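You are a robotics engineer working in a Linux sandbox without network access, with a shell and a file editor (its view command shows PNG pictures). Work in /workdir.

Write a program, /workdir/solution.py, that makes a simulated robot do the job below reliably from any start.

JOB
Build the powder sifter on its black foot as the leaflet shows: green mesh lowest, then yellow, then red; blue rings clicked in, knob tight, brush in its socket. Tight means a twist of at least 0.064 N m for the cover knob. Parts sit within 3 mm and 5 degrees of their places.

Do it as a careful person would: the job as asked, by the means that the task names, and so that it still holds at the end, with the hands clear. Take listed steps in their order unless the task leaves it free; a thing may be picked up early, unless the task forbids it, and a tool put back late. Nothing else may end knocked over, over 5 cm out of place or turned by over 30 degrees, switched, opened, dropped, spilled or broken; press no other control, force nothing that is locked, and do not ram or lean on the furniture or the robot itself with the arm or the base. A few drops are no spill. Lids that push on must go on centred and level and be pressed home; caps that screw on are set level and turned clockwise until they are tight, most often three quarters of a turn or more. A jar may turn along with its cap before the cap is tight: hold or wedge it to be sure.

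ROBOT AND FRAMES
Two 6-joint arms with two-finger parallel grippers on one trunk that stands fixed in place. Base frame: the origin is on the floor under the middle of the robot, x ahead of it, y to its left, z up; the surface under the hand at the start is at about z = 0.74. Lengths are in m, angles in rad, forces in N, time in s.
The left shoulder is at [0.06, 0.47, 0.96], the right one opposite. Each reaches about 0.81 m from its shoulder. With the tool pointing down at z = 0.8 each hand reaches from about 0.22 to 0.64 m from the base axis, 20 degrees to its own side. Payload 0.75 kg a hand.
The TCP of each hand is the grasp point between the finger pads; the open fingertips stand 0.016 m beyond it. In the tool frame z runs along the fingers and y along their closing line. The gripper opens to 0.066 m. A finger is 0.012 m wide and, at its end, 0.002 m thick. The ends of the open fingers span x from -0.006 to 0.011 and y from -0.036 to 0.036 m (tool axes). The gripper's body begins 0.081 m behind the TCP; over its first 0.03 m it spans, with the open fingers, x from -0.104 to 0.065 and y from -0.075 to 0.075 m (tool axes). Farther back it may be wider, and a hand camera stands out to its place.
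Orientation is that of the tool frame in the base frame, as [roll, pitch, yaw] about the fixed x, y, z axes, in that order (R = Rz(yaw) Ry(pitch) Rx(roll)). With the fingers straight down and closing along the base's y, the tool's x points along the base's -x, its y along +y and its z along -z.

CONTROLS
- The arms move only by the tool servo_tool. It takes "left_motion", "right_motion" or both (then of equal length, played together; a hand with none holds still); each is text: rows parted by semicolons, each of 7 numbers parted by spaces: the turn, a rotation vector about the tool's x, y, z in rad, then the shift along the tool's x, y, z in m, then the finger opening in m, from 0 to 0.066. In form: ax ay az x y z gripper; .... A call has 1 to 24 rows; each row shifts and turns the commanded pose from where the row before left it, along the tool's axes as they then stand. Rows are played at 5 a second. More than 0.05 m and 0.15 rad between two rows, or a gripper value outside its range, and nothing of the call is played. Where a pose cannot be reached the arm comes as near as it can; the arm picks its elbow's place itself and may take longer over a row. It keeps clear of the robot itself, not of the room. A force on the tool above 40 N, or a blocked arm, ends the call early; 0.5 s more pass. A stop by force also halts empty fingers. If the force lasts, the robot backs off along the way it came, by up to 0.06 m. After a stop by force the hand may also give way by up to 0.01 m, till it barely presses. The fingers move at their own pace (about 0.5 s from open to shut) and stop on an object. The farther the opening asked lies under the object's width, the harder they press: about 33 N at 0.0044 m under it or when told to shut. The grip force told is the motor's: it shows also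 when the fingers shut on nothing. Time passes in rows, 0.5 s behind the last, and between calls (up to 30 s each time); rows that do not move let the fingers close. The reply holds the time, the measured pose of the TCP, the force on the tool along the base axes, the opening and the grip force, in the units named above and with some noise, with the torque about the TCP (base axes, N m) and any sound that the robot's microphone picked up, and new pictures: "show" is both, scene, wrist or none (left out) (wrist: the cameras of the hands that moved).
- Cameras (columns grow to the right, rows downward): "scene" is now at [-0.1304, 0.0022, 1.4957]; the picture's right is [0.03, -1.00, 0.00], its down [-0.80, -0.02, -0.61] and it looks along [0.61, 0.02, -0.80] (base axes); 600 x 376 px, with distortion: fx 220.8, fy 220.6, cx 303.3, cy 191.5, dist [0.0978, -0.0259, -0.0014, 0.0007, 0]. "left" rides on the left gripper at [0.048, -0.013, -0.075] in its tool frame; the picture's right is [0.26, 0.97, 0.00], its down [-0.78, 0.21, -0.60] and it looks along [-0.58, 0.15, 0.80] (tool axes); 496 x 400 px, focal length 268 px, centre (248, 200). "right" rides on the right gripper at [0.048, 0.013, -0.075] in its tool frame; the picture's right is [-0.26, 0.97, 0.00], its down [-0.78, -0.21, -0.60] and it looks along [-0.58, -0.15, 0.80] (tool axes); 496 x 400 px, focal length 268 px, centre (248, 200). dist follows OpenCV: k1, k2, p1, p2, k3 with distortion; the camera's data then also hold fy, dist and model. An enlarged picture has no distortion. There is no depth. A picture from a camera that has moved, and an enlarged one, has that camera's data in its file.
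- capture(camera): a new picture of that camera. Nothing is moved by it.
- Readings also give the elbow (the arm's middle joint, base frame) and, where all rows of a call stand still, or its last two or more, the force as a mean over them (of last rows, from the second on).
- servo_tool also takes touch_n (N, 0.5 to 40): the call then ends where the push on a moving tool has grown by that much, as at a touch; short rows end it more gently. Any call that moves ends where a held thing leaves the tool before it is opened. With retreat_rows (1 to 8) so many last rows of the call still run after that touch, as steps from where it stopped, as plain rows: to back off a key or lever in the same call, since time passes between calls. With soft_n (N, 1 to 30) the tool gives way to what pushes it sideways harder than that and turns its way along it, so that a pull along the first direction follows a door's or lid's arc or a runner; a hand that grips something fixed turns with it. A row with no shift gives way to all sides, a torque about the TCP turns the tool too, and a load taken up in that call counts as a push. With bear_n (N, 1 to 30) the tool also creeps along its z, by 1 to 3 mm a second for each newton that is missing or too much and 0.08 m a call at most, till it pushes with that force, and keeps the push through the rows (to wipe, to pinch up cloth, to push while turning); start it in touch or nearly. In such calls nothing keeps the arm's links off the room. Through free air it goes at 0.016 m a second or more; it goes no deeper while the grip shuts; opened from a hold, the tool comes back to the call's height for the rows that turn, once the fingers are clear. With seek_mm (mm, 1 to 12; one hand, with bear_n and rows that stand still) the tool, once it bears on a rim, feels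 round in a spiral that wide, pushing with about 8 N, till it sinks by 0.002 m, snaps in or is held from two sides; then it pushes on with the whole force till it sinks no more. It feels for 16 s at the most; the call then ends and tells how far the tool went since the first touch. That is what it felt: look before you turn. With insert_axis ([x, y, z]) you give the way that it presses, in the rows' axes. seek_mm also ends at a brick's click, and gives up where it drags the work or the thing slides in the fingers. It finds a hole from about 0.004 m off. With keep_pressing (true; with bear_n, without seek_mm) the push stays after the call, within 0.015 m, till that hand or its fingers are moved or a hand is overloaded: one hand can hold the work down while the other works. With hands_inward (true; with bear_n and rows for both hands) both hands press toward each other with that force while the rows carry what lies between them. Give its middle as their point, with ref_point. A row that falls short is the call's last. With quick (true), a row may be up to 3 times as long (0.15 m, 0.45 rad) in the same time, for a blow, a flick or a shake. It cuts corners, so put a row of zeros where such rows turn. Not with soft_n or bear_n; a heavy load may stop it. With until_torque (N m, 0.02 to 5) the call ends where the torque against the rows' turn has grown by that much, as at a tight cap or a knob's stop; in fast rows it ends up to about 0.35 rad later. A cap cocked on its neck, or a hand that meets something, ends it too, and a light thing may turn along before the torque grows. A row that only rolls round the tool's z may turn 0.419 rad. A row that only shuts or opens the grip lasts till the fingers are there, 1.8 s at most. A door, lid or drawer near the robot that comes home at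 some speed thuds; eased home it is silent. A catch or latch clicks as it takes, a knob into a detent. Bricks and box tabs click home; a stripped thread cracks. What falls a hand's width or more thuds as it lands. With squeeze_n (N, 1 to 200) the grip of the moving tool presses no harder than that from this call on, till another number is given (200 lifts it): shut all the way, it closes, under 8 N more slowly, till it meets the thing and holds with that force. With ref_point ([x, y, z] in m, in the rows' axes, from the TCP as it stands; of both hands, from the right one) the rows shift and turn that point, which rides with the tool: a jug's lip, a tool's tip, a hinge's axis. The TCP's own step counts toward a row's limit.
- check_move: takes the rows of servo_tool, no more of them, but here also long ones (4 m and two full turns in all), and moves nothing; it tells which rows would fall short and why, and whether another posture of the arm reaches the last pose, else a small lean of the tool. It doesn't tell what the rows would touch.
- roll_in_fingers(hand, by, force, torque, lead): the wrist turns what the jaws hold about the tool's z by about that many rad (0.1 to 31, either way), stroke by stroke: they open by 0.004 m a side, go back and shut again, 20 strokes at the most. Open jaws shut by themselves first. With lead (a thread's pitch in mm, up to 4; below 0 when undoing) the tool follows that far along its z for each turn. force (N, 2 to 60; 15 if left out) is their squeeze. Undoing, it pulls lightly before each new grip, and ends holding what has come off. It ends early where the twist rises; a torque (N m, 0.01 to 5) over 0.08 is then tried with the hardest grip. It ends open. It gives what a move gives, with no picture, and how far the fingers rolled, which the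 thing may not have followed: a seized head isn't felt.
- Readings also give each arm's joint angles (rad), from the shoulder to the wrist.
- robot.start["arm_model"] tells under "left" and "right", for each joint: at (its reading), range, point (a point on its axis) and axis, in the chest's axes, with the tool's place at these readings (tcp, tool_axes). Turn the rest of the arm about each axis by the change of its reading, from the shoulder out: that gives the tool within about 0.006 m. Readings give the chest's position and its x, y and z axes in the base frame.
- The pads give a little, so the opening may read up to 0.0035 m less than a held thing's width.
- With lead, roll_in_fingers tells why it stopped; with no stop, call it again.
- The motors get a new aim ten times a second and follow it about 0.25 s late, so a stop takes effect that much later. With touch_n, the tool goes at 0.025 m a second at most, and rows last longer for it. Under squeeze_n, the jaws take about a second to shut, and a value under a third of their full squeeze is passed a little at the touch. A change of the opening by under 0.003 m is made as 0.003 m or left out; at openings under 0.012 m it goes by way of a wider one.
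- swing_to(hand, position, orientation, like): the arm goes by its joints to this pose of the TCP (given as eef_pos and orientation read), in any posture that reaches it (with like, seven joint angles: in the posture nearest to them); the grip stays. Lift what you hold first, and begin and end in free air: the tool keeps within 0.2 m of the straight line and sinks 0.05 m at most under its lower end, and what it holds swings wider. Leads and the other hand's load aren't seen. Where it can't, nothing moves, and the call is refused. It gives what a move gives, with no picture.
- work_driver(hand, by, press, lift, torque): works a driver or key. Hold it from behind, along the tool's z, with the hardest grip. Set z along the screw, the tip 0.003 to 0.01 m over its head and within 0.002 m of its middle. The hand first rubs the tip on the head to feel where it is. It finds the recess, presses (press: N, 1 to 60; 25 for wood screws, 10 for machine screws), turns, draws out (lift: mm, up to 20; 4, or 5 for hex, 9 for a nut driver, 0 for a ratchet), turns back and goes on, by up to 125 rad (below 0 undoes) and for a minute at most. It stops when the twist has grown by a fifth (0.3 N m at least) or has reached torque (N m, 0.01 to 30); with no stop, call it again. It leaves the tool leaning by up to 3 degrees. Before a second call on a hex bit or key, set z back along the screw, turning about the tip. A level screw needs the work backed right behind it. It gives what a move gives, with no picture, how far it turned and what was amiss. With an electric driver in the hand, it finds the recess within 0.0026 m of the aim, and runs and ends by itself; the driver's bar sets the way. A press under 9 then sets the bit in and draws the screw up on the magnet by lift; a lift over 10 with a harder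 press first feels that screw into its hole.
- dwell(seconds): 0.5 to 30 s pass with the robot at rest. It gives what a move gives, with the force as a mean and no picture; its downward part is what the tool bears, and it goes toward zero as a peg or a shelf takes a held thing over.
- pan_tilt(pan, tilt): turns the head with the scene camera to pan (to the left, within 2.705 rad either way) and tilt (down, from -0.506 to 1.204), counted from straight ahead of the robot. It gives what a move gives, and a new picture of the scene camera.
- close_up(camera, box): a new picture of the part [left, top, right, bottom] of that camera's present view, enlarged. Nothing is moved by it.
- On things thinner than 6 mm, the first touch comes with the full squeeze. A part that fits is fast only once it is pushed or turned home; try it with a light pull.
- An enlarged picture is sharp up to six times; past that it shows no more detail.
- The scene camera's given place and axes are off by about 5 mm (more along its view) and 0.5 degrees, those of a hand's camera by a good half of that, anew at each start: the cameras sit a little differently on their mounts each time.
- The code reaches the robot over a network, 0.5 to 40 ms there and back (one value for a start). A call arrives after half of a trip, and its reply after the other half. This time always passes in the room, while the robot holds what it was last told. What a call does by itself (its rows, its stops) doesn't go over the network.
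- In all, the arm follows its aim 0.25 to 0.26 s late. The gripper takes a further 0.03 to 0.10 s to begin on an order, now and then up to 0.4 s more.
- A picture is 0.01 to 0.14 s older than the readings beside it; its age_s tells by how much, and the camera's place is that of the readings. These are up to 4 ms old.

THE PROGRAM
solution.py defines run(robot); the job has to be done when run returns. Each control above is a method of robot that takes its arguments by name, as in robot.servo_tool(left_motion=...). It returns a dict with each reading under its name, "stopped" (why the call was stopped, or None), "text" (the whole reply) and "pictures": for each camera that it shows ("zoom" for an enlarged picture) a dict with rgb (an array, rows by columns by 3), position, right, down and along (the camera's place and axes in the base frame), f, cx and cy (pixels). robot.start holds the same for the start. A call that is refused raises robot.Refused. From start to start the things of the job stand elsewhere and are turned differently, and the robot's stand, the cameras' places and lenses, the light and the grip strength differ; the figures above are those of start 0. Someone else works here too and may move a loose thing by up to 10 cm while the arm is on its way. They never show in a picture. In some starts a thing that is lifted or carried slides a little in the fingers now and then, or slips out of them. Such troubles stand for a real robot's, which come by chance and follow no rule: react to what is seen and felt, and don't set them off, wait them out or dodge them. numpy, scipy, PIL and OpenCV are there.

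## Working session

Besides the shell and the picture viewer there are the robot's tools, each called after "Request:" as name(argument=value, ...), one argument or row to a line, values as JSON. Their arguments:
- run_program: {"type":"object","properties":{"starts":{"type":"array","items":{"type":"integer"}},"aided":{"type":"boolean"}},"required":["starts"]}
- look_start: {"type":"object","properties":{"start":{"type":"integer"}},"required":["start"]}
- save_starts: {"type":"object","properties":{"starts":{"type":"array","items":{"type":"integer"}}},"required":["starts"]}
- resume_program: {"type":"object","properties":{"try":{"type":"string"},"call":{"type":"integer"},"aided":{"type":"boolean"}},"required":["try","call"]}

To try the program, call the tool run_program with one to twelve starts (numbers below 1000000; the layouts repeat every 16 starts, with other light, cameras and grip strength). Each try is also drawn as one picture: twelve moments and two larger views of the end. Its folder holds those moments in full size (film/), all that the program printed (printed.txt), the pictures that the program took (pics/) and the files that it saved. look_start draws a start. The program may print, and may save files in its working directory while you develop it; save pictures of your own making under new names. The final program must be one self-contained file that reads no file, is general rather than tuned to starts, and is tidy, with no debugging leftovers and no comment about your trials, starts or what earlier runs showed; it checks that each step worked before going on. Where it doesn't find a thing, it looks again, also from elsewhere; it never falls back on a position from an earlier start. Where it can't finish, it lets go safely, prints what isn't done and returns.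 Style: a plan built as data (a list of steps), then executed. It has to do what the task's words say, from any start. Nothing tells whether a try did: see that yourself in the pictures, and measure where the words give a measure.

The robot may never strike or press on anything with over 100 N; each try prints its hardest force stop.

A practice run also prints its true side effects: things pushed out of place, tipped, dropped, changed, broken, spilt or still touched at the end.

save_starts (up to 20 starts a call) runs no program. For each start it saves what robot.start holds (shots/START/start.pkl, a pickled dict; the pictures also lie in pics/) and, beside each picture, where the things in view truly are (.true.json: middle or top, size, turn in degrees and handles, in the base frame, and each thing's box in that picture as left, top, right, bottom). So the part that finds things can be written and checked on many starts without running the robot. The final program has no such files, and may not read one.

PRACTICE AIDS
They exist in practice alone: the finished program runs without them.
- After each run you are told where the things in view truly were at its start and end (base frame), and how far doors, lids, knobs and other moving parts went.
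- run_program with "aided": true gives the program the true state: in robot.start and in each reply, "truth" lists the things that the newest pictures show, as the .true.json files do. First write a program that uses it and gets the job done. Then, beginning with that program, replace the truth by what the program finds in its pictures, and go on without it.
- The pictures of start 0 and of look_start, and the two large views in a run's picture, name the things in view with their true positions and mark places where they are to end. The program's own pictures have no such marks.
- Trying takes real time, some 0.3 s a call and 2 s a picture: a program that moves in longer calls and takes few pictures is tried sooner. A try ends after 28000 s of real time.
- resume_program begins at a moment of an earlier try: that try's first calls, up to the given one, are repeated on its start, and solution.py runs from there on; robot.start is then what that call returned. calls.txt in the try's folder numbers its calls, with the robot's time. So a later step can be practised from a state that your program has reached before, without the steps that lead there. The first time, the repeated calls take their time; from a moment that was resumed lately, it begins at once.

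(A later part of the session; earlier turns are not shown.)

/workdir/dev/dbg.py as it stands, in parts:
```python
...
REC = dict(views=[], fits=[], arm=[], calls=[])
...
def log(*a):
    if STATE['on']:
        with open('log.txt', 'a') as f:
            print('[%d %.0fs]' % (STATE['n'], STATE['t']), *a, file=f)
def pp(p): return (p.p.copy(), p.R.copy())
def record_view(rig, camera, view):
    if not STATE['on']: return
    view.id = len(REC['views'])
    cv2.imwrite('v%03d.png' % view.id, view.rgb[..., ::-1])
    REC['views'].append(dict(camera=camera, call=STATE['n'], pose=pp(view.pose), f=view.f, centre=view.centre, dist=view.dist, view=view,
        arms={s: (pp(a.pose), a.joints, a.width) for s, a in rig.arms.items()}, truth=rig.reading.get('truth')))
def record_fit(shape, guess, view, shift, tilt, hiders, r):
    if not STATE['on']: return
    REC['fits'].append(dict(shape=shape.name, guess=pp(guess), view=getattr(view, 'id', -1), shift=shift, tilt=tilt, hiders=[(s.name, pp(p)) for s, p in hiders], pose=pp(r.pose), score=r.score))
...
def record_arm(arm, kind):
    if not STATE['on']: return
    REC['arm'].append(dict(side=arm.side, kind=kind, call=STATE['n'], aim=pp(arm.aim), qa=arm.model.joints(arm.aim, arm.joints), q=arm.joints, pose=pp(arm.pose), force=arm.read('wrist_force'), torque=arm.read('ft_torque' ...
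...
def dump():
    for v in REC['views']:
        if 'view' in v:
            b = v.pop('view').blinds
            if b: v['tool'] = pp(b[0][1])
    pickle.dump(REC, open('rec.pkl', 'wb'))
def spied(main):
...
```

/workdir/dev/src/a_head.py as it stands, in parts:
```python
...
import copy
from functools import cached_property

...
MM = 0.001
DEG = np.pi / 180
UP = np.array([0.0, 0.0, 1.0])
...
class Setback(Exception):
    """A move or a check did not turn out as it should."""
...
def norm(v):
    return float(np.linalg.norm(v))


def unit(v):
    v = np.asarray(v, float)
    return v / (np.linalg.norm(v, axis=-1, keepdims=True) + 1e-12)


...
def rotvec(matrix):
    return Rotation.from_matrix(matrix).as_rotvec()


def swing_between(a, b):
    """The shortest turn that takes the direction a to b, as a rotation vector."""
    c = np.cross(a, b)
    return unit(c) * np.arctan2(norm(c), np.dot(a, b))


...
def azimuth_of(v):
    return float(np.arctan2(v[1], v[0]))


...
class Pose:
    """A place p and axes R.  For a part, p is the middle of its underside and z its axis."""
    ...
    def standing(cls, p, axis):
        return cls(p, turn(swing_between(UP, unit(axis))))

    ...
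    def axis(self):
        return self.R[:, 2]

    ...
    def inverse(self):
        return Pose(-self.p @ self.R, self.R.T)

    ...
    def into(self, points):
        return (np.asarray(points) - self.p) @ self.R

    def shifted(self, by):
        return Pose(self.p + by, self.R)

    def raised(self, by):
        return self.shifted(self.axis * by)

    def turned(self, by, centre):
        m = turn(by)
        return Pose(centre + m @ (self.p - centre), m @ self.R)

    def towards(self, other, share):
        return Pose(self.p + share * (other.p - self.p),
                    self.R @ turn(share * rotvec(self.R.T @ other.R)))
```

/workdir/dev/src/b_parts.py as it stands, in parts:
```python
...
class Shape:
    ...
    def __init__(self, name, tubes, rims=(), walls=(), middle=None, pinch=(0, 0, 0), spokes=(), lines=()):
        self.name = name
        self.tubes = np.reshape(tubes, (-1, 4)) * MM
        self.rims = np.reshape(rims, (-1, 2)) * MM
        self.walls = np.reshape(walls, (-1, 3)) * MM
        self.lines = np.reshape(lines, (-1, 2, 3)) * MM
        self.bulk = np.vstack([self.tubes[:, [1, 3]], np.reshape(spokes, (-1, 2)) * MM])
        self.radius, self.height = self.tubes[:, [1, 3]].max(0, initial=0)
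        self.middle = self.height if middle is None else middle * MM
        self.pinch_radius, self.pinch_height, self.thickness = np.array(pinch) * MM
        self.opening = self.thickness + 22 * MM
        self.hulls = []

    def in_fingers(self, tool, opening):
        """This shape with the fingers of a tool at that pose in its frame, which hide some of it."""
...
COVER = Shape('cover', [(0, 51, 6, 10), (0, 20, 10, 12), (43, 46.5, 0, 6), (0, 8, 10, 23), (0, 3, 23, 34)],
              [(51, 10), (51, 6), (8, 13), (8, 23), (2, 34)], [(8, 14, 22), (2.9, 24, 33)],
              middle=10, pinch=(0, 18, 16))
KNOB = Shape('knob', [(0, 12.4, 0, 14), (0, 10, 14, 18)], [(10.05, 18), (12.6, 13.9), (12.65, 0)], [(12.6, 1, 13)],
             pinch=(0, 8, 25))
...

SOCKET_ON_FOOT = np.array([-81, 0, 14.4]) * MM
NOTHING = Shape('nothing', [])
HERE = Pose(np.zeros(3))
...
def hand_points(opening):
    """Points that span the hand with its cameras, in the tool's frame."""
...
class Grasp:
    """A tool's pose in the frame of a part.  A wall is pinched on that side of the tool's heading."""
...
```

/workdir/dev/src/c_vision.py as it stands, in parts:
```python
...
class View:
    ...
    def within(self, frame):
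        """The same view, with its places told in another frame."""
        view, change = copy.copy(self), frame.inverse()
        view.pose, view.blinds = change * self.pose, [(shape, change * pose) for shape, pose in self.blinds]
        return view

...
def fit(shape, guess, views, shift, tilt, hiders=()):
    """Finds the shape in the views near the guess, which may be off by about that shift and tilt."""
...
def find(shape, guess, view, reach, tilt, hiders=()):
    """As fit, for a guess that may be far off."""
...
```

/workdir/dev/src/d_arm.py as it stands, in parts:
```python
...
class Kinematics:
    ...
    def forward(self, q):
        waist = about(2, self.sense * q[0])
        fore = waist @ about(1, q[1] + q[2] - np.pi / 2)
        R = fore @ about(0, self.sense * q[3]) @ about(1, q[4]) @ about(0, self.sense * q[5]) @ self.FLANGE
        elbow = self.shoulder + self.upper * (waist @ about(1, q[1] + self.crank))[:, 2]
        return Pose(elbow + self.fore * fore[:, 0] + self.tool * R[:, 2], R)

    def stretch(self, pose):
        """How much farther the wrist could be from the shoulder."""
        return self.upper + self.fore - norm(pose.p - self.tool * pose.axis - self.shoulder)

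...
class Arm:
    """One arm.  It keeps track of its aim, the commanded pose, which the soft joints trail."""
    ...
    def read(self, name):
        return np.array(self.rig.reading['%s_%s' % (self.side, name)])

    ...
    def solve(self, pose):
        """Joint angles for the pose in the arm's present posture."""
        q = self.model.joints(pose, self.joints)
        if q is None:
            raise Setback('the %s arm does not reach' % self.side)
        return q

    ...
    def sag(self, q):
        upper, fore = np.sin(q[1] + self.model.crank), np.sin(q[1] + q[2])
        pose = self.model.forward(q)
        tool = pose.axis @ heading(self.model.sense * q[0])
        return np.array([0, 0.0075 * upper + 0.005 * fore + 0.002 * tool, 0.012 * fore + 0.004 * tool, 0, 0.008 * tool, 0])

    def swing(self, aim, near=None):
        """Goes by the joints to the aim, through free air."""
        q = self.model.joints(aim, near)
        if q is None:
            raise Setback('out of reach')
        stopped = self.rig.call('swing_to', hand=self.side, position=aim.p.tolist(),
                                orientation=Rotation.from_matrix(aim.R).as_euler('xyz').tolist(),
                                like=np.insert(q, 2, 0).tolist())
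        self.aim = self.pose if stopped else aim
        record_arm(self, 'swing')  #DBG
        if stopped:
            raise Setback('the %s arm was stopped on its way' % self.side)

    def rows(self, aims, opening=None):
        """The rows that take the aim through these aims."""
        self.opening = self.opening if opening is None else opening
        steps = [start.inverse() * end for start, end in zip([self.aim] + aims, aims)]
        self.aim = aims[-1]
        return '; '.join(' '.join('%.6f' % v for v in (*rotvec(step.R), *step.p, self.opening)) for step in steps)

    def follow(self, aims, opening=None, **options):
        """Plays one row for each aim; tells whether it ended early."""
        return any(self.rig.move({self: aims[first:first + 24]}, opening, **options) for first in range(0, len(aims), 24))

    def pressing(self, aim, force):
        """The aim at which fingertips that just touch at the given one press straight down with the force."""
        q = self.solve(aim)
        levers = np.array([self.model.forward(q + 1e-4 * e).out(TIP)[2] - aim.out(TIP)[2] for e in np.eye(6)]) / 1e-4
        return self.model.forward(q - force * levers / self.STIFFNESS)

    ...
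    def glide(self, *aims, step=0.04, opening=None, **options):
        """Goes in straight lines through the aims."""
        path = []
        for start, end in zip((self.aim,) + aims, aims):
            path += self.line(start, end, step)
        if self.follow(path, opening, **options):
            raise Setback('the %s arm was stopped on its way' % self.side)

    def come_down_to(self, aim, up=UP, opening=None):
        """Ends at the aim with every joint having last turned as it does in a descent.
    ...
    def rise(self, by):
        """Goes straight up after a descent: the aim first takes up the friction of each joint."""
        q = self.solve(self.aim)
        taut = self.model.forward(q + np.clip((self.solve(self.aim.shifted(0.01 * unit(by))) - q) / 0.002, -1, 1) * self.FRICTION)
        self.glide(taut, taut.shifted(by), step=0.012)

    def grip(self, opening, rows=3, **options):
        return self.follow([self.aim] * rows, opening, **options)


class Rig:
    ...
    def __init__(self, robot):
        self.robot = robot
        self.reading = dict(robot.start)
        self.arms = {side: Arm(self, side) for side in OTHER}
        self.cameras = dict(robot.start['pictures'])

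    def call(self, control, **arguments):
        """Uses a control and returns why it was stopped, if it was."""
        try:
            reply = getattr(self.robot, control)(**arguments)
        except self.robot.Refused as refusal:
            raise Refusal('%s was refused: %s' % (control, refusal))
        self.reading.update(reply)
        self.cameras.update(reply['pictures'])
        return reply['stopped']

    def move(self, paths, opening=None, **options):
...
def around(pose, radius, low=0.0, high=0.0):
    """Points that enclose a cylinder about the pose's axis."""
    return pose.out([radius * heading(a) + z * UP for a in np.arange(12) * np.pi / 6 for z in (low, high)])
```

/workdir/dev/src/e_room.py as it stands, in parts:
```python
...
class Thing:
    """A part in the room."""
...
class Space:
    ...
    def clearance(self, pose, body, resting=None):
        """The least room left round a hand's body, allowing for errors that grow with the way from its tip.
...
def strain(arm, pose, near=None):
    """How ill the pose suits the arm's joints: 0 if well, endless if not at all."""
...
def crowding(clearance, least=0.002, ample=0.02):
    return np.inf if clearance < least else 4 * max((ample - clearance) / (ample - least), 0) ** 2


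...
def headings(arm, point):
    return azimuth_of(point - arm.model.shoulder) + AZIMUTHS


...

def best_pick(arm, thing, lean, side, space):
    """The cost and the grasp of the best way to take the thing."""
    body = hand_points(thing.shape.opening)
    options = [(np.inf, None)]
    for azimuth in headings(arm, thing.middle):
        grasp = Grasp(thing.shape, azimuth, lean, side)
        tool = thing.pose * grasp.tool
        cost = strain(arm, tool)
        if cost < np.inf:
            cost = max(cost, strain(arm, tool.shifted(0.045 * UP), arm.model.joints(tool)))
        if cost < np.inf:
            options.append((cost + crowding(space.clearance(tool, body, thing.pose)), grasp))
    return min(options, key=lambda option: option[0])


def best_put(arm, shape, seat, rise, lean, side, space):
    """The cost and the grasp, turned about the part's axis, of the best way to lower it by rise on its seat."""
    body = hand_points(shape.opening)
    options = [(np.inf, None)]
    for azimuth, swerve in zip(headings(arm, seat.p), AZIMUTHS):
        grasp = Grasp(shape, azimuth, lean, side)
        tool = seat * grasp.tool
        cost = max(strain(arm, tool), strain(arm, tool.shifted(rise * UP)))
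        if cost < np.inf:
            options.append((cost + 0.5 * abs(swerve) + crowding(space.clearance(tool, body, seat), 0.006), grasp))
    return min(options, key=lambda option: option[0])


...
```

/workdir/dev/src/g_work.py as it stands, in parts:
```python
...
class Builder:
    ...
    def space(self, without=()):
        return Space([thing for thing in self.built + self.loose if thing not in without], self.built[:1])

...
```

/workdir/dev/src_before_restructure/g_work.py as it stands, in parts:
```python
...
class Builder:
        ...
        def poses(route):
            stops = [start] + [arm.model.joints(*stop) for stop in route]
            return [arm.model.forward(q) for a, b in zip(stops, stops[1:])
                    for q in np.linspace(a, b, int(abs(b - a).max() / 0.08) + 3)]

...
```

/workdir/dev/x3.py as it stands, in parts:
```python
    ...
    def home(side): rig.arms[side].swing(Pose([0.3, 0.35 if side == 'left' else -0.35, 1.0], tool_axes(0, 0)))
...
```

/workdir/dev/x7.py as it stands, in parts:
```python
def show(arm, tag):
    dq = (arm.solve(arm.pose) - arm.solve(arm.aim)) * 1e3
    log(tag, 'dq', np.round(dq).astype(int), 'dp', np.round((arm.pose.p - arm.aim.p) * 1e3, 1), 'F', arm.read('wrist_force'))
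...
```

```bash
cd /workdir/dev; cp -r src src_r17; python - <<'EOF'
import re
p='src/b_parts.py'; s=open(p).read()
s=s.replace("SOCKET_ON_FOOT = np.array([-81, 0, 14.4]) * MM","SOCKET_ON_FOOT = np.array([-86, 0, 16]) * MM")
s=s.replace("""        self.opening = self.thickness + 22 * MM
""","""        self.opening = self.thickness + 22 * MM
        self.small = self.radius < 30 * MM
""")
open(p,'w').write(s)

p='src/d_arm.py'; s=open(p).read()
old=s[s.index("    def swing(self, aim, near=None):"):s.index("    def rows(self")]
new='''    def swing(self, aim, near=None, halvings=2):
        """Goes by the joints to the aim, through free air; by halves if the whole way is refused."""
        q = self.model.joints(aim, near)
        if q is None:
            raise Setback('out of reach')
        try:
            stopped = self.rig.call('swing_to', hand=self.side, position=aim.p.tolist(),
                                    orientation=Rotation.from_matrix(aim.R).as_euler('xyz').tolist(),
                                    like=np.insert(q, 2, 0).tolist())
        except Refusal:
            if not halvings:
                raise
            for stop in ((self.joints + q) / 2, q):
                self.swing(self.model.forward(stop), stop, halvings - 1)
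            return
        self.aim = self.pose if stopped else aim
        record_arm(self, 'swing')  #DBG
        if stopped:
            raise Setback('the %s arm was stopped on its way' % self.side)

    def back_off(self):
        """Lifts the hand by the shoulder alone, which any posture allows."""
        q = self.joints
        q = q - self.sag(q) + [0, -0.13, 0.02, 0, 0, 0]
        self.swing(self.model.forward(q), q)

'''
s=s.replace(old,new)
s=s.replace("""        self.reading.update(reply)
        self.cameras.update(reply['pictures'])
""","""        self.reading.update(reply)
        self.cameras.update(reply['pictures'])
        self.snaps += 'snap' in reply['text']
""")
s=s.replace("""        self.cameras = dict(robot.start['pictures'])
""","""        self.cameras = dict(robot.start['pictures'])
        self.snaps = 0      # how many have been heard
""")
open(p,'w').write(s)

p='src/e_room.py'; s=open(p).read()
old=s[s.index("def best_pick("):s.index("def best_put(")]
new='''def best_pick(arm, thing, lean, side, space, like=None):
    """The cost and the grasp of the best way to take the thing, with the tool turned much like that one."""
    body = hand_points(thing.shape.opening)
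    options = [(np.inf, None)]
    for azimuth in headings(arm, thing.middle):
        grasp = Grasp(thing.shape, azimuth, lean, side)
        tool = thing.pose * grasp.tool
        cost = strain(arm, tool)
        if cost < np.inf:
            cost = max(cost, strain(arm, tool.shifted(0.045 * UP), arm.model.joints(tool)))
        if cost < np.inf:
            cost += 1.5 * norm(rotvec(like.R.T @ tool.R)) if like else 0
            options.append((cost + crowding(space.clearance(tool, body, thing.pose)), grasp))
    return min(options, key=lambda option: option[0])


'''
s=s.replace(old,new)
s=s.rstrip()+'''


def best_stroke(arm, knob, space):
    """The tool's poses, in the knob's frame, along the widest clockwise stroke about its axis."""
    body, radial = hand_points(KNOB.opening), azimuth_of(knob.p - arm.model.shoulder)

    def suits(tool):
        q = arm.model.joints(knob * tool)
        return (q is not None and abs(q[4]) > 0.4 and arm.model.stretch(knob * tool) > 0.02
                and space.clearance(knob * tool, body) > 0.006)

    options = []
    for lean in np.arange(30, 58, 3) * DEG:
        tools = [Grasp(KNOB, radial - swerve, lean, 0).tool.raised(4 * MM).shifted(-2 * MM * UP)
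                 for swerve in np.arange(-8, 9) * 7.5 * DEG]
        while len(tools) > 3 and not all(map(suits, tools)):
            tools = tools[1:-1]
        options.append((len(tools) - 5 * lean, tools))
    return max(options, key=lambda option: option[0])[1]
'''
open(p,'w').write(s)

p='dbg.py'; s=open(p).read()
s=s.replace("dist=view.dist, view=view,\n","dist=view.dist,\n")
s=s.replace("truth=rig.reading.get('truth')))\n","truth=rig.reading.get('truth')))\n    if view.blinds: REC['views'][-1]['tool'] = pp(view.blinds[0][1])\n")
s=s.replace("""    for v in REC['views']:
        if 'view' in v:
            b = v.pop('view').blinds
            if b: v['tool'] = pp(b[0][1])
""","")
open(p,'w').write(s)
EOF
cat > src/g_place.py <<'EOF'


# ----------------------------------------------------------------- placing

class Hold:
    """A thing in a hand."""

    def __init__(self, arm, thing, grasp):
        self.arm, self.thing = arm, thing
        self.lean, self.side = grasp.lean, grasp.side
        tool = Grasp(thing.shape, 0, grasp.lean, grasp.side).tool
        self.shape = thing.shape.in_fingers(tool, max(arm.width, thing.shape.thickness - MM))
        self.nominal = self.offset = tool.inverse()      # the part in the tool's frame: as meant, and as seen

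    @property
    def pose(self):
        return self.arm.pose * self.offset

    @property
    def firm(self):
        return self.arm.width > 0.5 * MM

    def check(self):
        if not self.firm:
            raise Setback('the %s has slipped out' % self.shape.name)

    def body(self):
        rings = [around(self.offset, radius, top, top) for radius, top in self.shape.bulk]
        return np.vstack([hand_points(self.arm.width), around(self.offset, self.shape.radius), *rings])

    def measure(self, view, tool):
        """Finds a small part between the fingers in the view of their own camera."""
        shape, view = self.thing.shape, view.within(tool * self.nominal)
        found = fit(shape, HERE, [view], np.array([3, 0.7, 3]) * MM, np.array([1.5, 6]) * DEG)
        if found.score < 0.42:
            found = find(shape, HERE, view, 0.015, np.array([3, 12]) * DEG)
        if found.score < 0.42:
            raise Setback('the %s is not seen in the fingers' % shape.name)
        self.offset = self.nominal * found.pose


def as_hiders(things):
    return [(thing.shape, thing.pose) for thing in things]


class Eye:
    """A hand's camera, whose pictures an anchor ties to marks: parts of the stack that they show."""

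    def __init__(self, rig, side):
        self.rig, self.side = rig, side
        self.anchor = HERE                      # from that hand's readings to the room

    def look(self, margin, *things):
        points = [around(thing.pose, thing.shape.radius + margin, -margin, thing.shape.height + margin) for thing in things]
        return self.rig.look(self.side, np.vstack(points), self.anchor)

    def tie(self, view, mark, reach, tilt, stack):
        """Moves the anchor so that the mark is in its place; returns the view, moved with it."""
        hiders = as_hiders(thing for thing in stack if thing is not mark)
        found = find(mark.shape, mark.pose, view, reach, 0.1 * DEG if mark.shape.small else tilt, hiders)
        if found.score < 0.32:
            raise Setback('the %s is not seen in its place' % mark.shape.name)
        error = Pose.standing(found.pose.p, found.pose.axis) * mark.pose.inverse()
        self.anchor = error.inverse() * self.anchor
        return view.within(error)

    def settle_on(self, marks, stack, reach=0.035):
        """Ties the anchor to the first mark, roughly and then finely, and then to the others."""
        for mark, reach, tilt in [(marks[0], reach, 4 * DEG), (marks[0], 0.006, DEG)] + [(mark, 0.014, 0) for mark in marks[1:]]:
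            self.tie(self.look(reach, mark), mark, reach, tilt, stack)


class Placing:
    """A held part on its way to its seat, seen by the other hand's camera and, if small, by its own too."""

    def __init__(self, step, base, marks, stack, hold, watcher, own):
        self.step, self.base, self.marks, self.stack = step, base, marks, stack
        self.hold, self.arm, self.watcher, self.own = hold, hold.arm, watcher, own
        self.seen = None

    @property
    def seat(self):
        return self.base.pose.raised(self.step.seat)

    @property
    def held(self):
        return Thing(self.hold.shape, self.own.anchor * self.hold.pose)

    @property
    def height(self):
        return self.seen.p[2] - self.seat.p[2]

    def see(self):
        """Finds the held part anew; returns the way from it to its seat."""
        self.hold.check()
        ranges = ((0.006, 2 * DEG), (0.03, 6 * DEG))[self.seen is None:]
        ways = [self.see_twofold] * self.hold.shape.small + [self.see_from_aside]
        for way, (reach, tilt) in product(ways, ranges):
            try:
                self.seen = way(reach, tilt)
            except Setback as setback:
                log('   no sight', way.__name__, setback)  #DBG
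                continue
            log('   gap', (self.seat.p - self.seen.p) * 1e3, 'tilt', self.seen.axis[:2] / DEG, self.arm.read('wrist_force'), 'w %.1f' % (self.arm.width * 1e3))  #DBG
            return self.seat.p - self.seen.p
        raise Setback('the %s is not seen in the fingers' % self.step.name)

    def aside(self, reach, tilt):
        held = self.held
        return find(held.shape, held.pose, self.watcher.look(reach + 2 * MM, held), reach, tilt, as_hiders(self.stack))

    def see_from_aside(self, reach, tilt):
        """Finds the part with the watching camera alone, and corrects the holding hand's place by it."""
        found = self.aside(reach, tilt)
        if found.score < 0.3:
            raise Setback('the %s is not seen' % self.step.name)
        tool = found.pose * self.hold.offset.inverse()
        self.own.anchor = self.own.anchor.shifted(tool.p - (self.own.anchor * self.arm.pose).p)
        self.hold.offset = (self.own.anchor * self.arm.pose).inverse() * found.pose
        return found.pose

    def see_twofold(self, reach, tilt):
        """Finds the part and the marks with the holding hand's camera, and crosses its sight with the watcher's."""
        own, base = self.own, self.base
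        view = own.look(reach, *self.marks, self.held)
        self.hold.measure(view, own.anchor * self.arm.pose)
        view.blinds.append((self.hold.thing.shape, self.held.pose))
        for mark in self.marks:
            view = own.tie(view, mark, max(reach, 0.012 * mark.shape.small), tilt, self.stack)
        if base not in self.marks:
            hiders = as_hiders(thing for thing in self.stack if thing is not base)
            found = fit(base.shape, base.pose, [view], np.array([1, 1, 0.2]) * MM, 0.1 * DEG, hiders)
            base.pose = base.pose.shifted((found.pose.p - base.pose.p) * [1, 1, 0] * (0.6 if found.score > 0.4 else 0))
        near, far = self.held.pose, self.aside(0.008, 2 * DEG)
        if far.score > 0.42:
            sights = unit(near.p - np.array([view.pose.p, (self.watcher.anchor * self.watcher.rig.arms[self.watcher.side].pose).p]))
            first, second = (np.eye(3) - 0.96 * np.outer(sight, sight) for sight in sights)
            log('   twofold', (far.pose.p - near.p) * 1e3, (far.pose.axis - near.axis)[:2] / DEG)  #DBG
            own.anchor = own.anchor.shifted(np.linalg.solve(first + second, second @ (far.pose.p - near.p)))
        return self.held.pose

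    def shift(self, by):
        """The aim shifted by a vector of the room."""
        return self.arm.aim.shifted(by @ self.own.anchor.R)

    def line_up(self):
        """Brings the part level and true just over its first touch."""
        step = self.step
        for attempt in range(10):
            miss = self.see() + UP * (step.depth + (4 if attempt else 10) * MM)
            level = self.seen.tilt < step.slant * (1 + 0.05 * attempt)
            if attempt and level and norm(miss[:2]) < step.play * (1 + 0.1 * attempt) and self.height > step.depth:
                return
            gain = 1.0 if attempt < 2 else 0.7
            aim = self.shift(gain * miss + UP * step.shape.radius * max(np.sin(self.seen.tilt) - 0.1, 0))
            righting = swing_between(self.seen.axis, UP) @ self.own.anchor.R
            steady = attempt > 1 and self.seen.tilt < 0.6 * step.slant
            self.arm.come_down_to(aim.turned(righting * (0 if steady else gain), (aim * self.hold.offset).p))
        raise Setback('the %s would not line up' % step.name)

    def sink(self, height):
        """Lowers the part to about that height over its seat; tells whether it went there, and stayed level."""
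        for _ in range(3):
            before = self.height
            self.arm.glide(self.shift((self.seat.p - self.seen.p) * [0.5, 0.5, 1] + UP * height), step=0.003)
            self.see()
            if self.height < height + 1.2 * MM or self.height > before - 0.5 * MM or self.seen.tilt > 2.5 * self.step.slant:
                break
        return self.height < height + 2 * MM and self.seen.tilt < 2.5 * self.step.slant

    def lower(self):
        """Lowers the part till little is left of its way, and begins anew if it catches at its first touch."""
        step = self.step
        for _ in range(4):
            self.line_up()
            if self.sink(step.depth - 4 * MM):
                if self.height > step.left + 1.5 * MM:
                    self.sink(step.left)
                return
            self.arm.rise(UP * max(step.depth + 0.012 - self.height, 0.005))
        raise Setback('the %s catches on the %s' % (step.name, self.base.shape.name))


class Screwing:
    """Turns the knob home.  A leaning wrist can't roll it, so the whole hand goes round it, stroke by stroke."""
    PRESS, SQUEEZE = 8, 15      # N: the push keeps the cover from turning along, and the grip slips before the thread

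    def __init__(self, arm, knob, seat, tools):
        self.arm, self.seat, self.tools = arm, seat, tools
        self.knob, self.height = knob, 5 * MM       # its pose by the arm's readings, and its height over its seat
        self.poses = [knob * tool for tool in tools]

    def aims(self, sense):
        """The aims for the stroke, forward or back, which lead each joint by its friction."""
        joints = np.array([self.arm.solve(pose) for pose in self.poses])
        leads = sense * np.tanh(np.gradient(joints, axis=0) / 0.008) * Arm.FRICTION / 2
        return [self.arm.model.forward(q - self.arm.sag(q) + lead) for q, lead in zip(joints, leads)]

    def see(self, reach=0.008):
        """Finds the cover, and the knob on its axis."""
        guess = self.knob.raised(-self.seat - self.height)
        view = self.arm.rig.look(self.arm.side, around(guess, COVER.radius + reach, 0, 0.05))
        cover = find(COVER, guess, view, reach, 2 * DEG + 2 * reach, [(KNOB, self.knob)])
        knob = fit(KNOB, cover.pose.raised(self.seat + self.height), [view], np.array([0.5, 0.5, 2]) * MM, 0.1 * DEG)
        log('   knob on cover', (cover.pose.into(knob.pose.p) - [0, 0, self.seat]) * 1e3, 'scores %.2f %.2f' % (cover.score, knob.score))  #DBG
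        if min(cover.score, knob.score) < 0.33:
            raise Setback('the knob is not seen on the cover')
        self.knob = Pose.standing(knob.pose.p, cover.pose.axis)
        self.height = cover.pose.into(knob.pose.p)[2] - self.seat

    def go(self, aims, **options):
        if self.arm.follow(aims, **options):
            raise Setback('the %s arm was stopped at the knob' % self.arm.side)

    def approach(self):
        """Comes down from over the knob with wide open fingers, and goes to the stroke's beginning."""
        middle = len(self.tools) // 2
        self.arm.grip(0.056, 2)
        self.see(0.03)
        self.see()
        self.poses = [self.knob * tool for tool in self.tools]
        self.arm.glide(self.aims(-1)[middle], step=0.012)
        self.go(self.aims(-1)[middle::-1])

    def rehearse(self):
        """Goes through a stroke with open fingers, and corrects its poses by what is seen; returns the worst miss."""
        aims, stations = self.aims(1), range(1, len(self.tools), 1)
        reached, knobs = [], []
        for index in stations:
            self.go([aims[index]])
            reached.append(self.arm.pose)
            if index % 3 == 1 or index == stations[-1]:
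                self.see()
                knobs.append((index, *self.knob.p, *self.knob.axis))
        indices, *columns = np.transpose(knobs)
        worst = 0
        for index, pose in zip(stations, reached):
            knob = np.array([np.interp(index, indices, column) for column in columns])
            wanted = Pose.standing(knob[:3], knob[3:]) * self.tools[index]
            miss, twist = wanted.p - pose.p, rotvec(wanted.R @ pose.R.T) * [1, 1, 0]
            log('   station', index, 'K', knob[:3] * 1e3, knob[3:5] / DEG, 'miss', miss * 1e3, twist / DEG)  #DBG
            self.poses[index] = self.poses[index].turned(twist, self.poses[index].p).shifted(miss)
            worst = max(worst, norm(miss))
        self.poses[0] = self.poses[1] * self.tools[1].inverse() * self.tools[0]
        self.go(self.aims(-1)[::-1])
        return worst

    def stroke(self):
        """Grips, turns while pressing down, lets go and looks; returns the twist that was read."""
        arm, aims, before = self.arm, self.aims(1), self.height
        pressed = [arm.pressing(aim, self.PRESS) for aim in aims]
        self.go(aims[:2])
        arm.grip(0.0, 1, squeeze_n=self.SQUEEZE)
        if abs(arm.width - KNOB.thickness) > 5 * MM:
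            raise Setback('the knob is not between the fingers')
        log('   gripped w %.1f' % (arm.width * 1e3), arm.read('grip_force'), arm.read('ft_torque'), arm.read('wrist_force'))  #DBG
        self.go([aims[1].towards(pressed[1], 0.6)] + pressed[2:])
        twist = arm.read('ft_torque') @ self.knob.axis
        log('   turned w %.1f' % (arm.width * 1e3), 'twist %.3f' % twist, arm.read('ft_torque'), arm.read('wrist_force'), 'lag', (arm.pose.p - (self.knob * self.tools[-1]).p) * 1e3, rotvec(arm.pose.R @ (self.knob * self.tools[-1]).R.T) / DEG)  #DBG
        self.go([aims[-1]])
        arm.grip(KNOB.thickness + 14 * MM, 1, squeeze_n=200)
        self.see()
        self.poses = [pose.shifted(UP * (self.height - before)) for pose in self.poses]
        self.go(self.aims(-1)[::-1])
        return twist
EOF
sed -i 's/^from functools import cached_property/from functools import cached_property\nfrom itertools import product/' src/a_head.py
```

```text
(no output)
```

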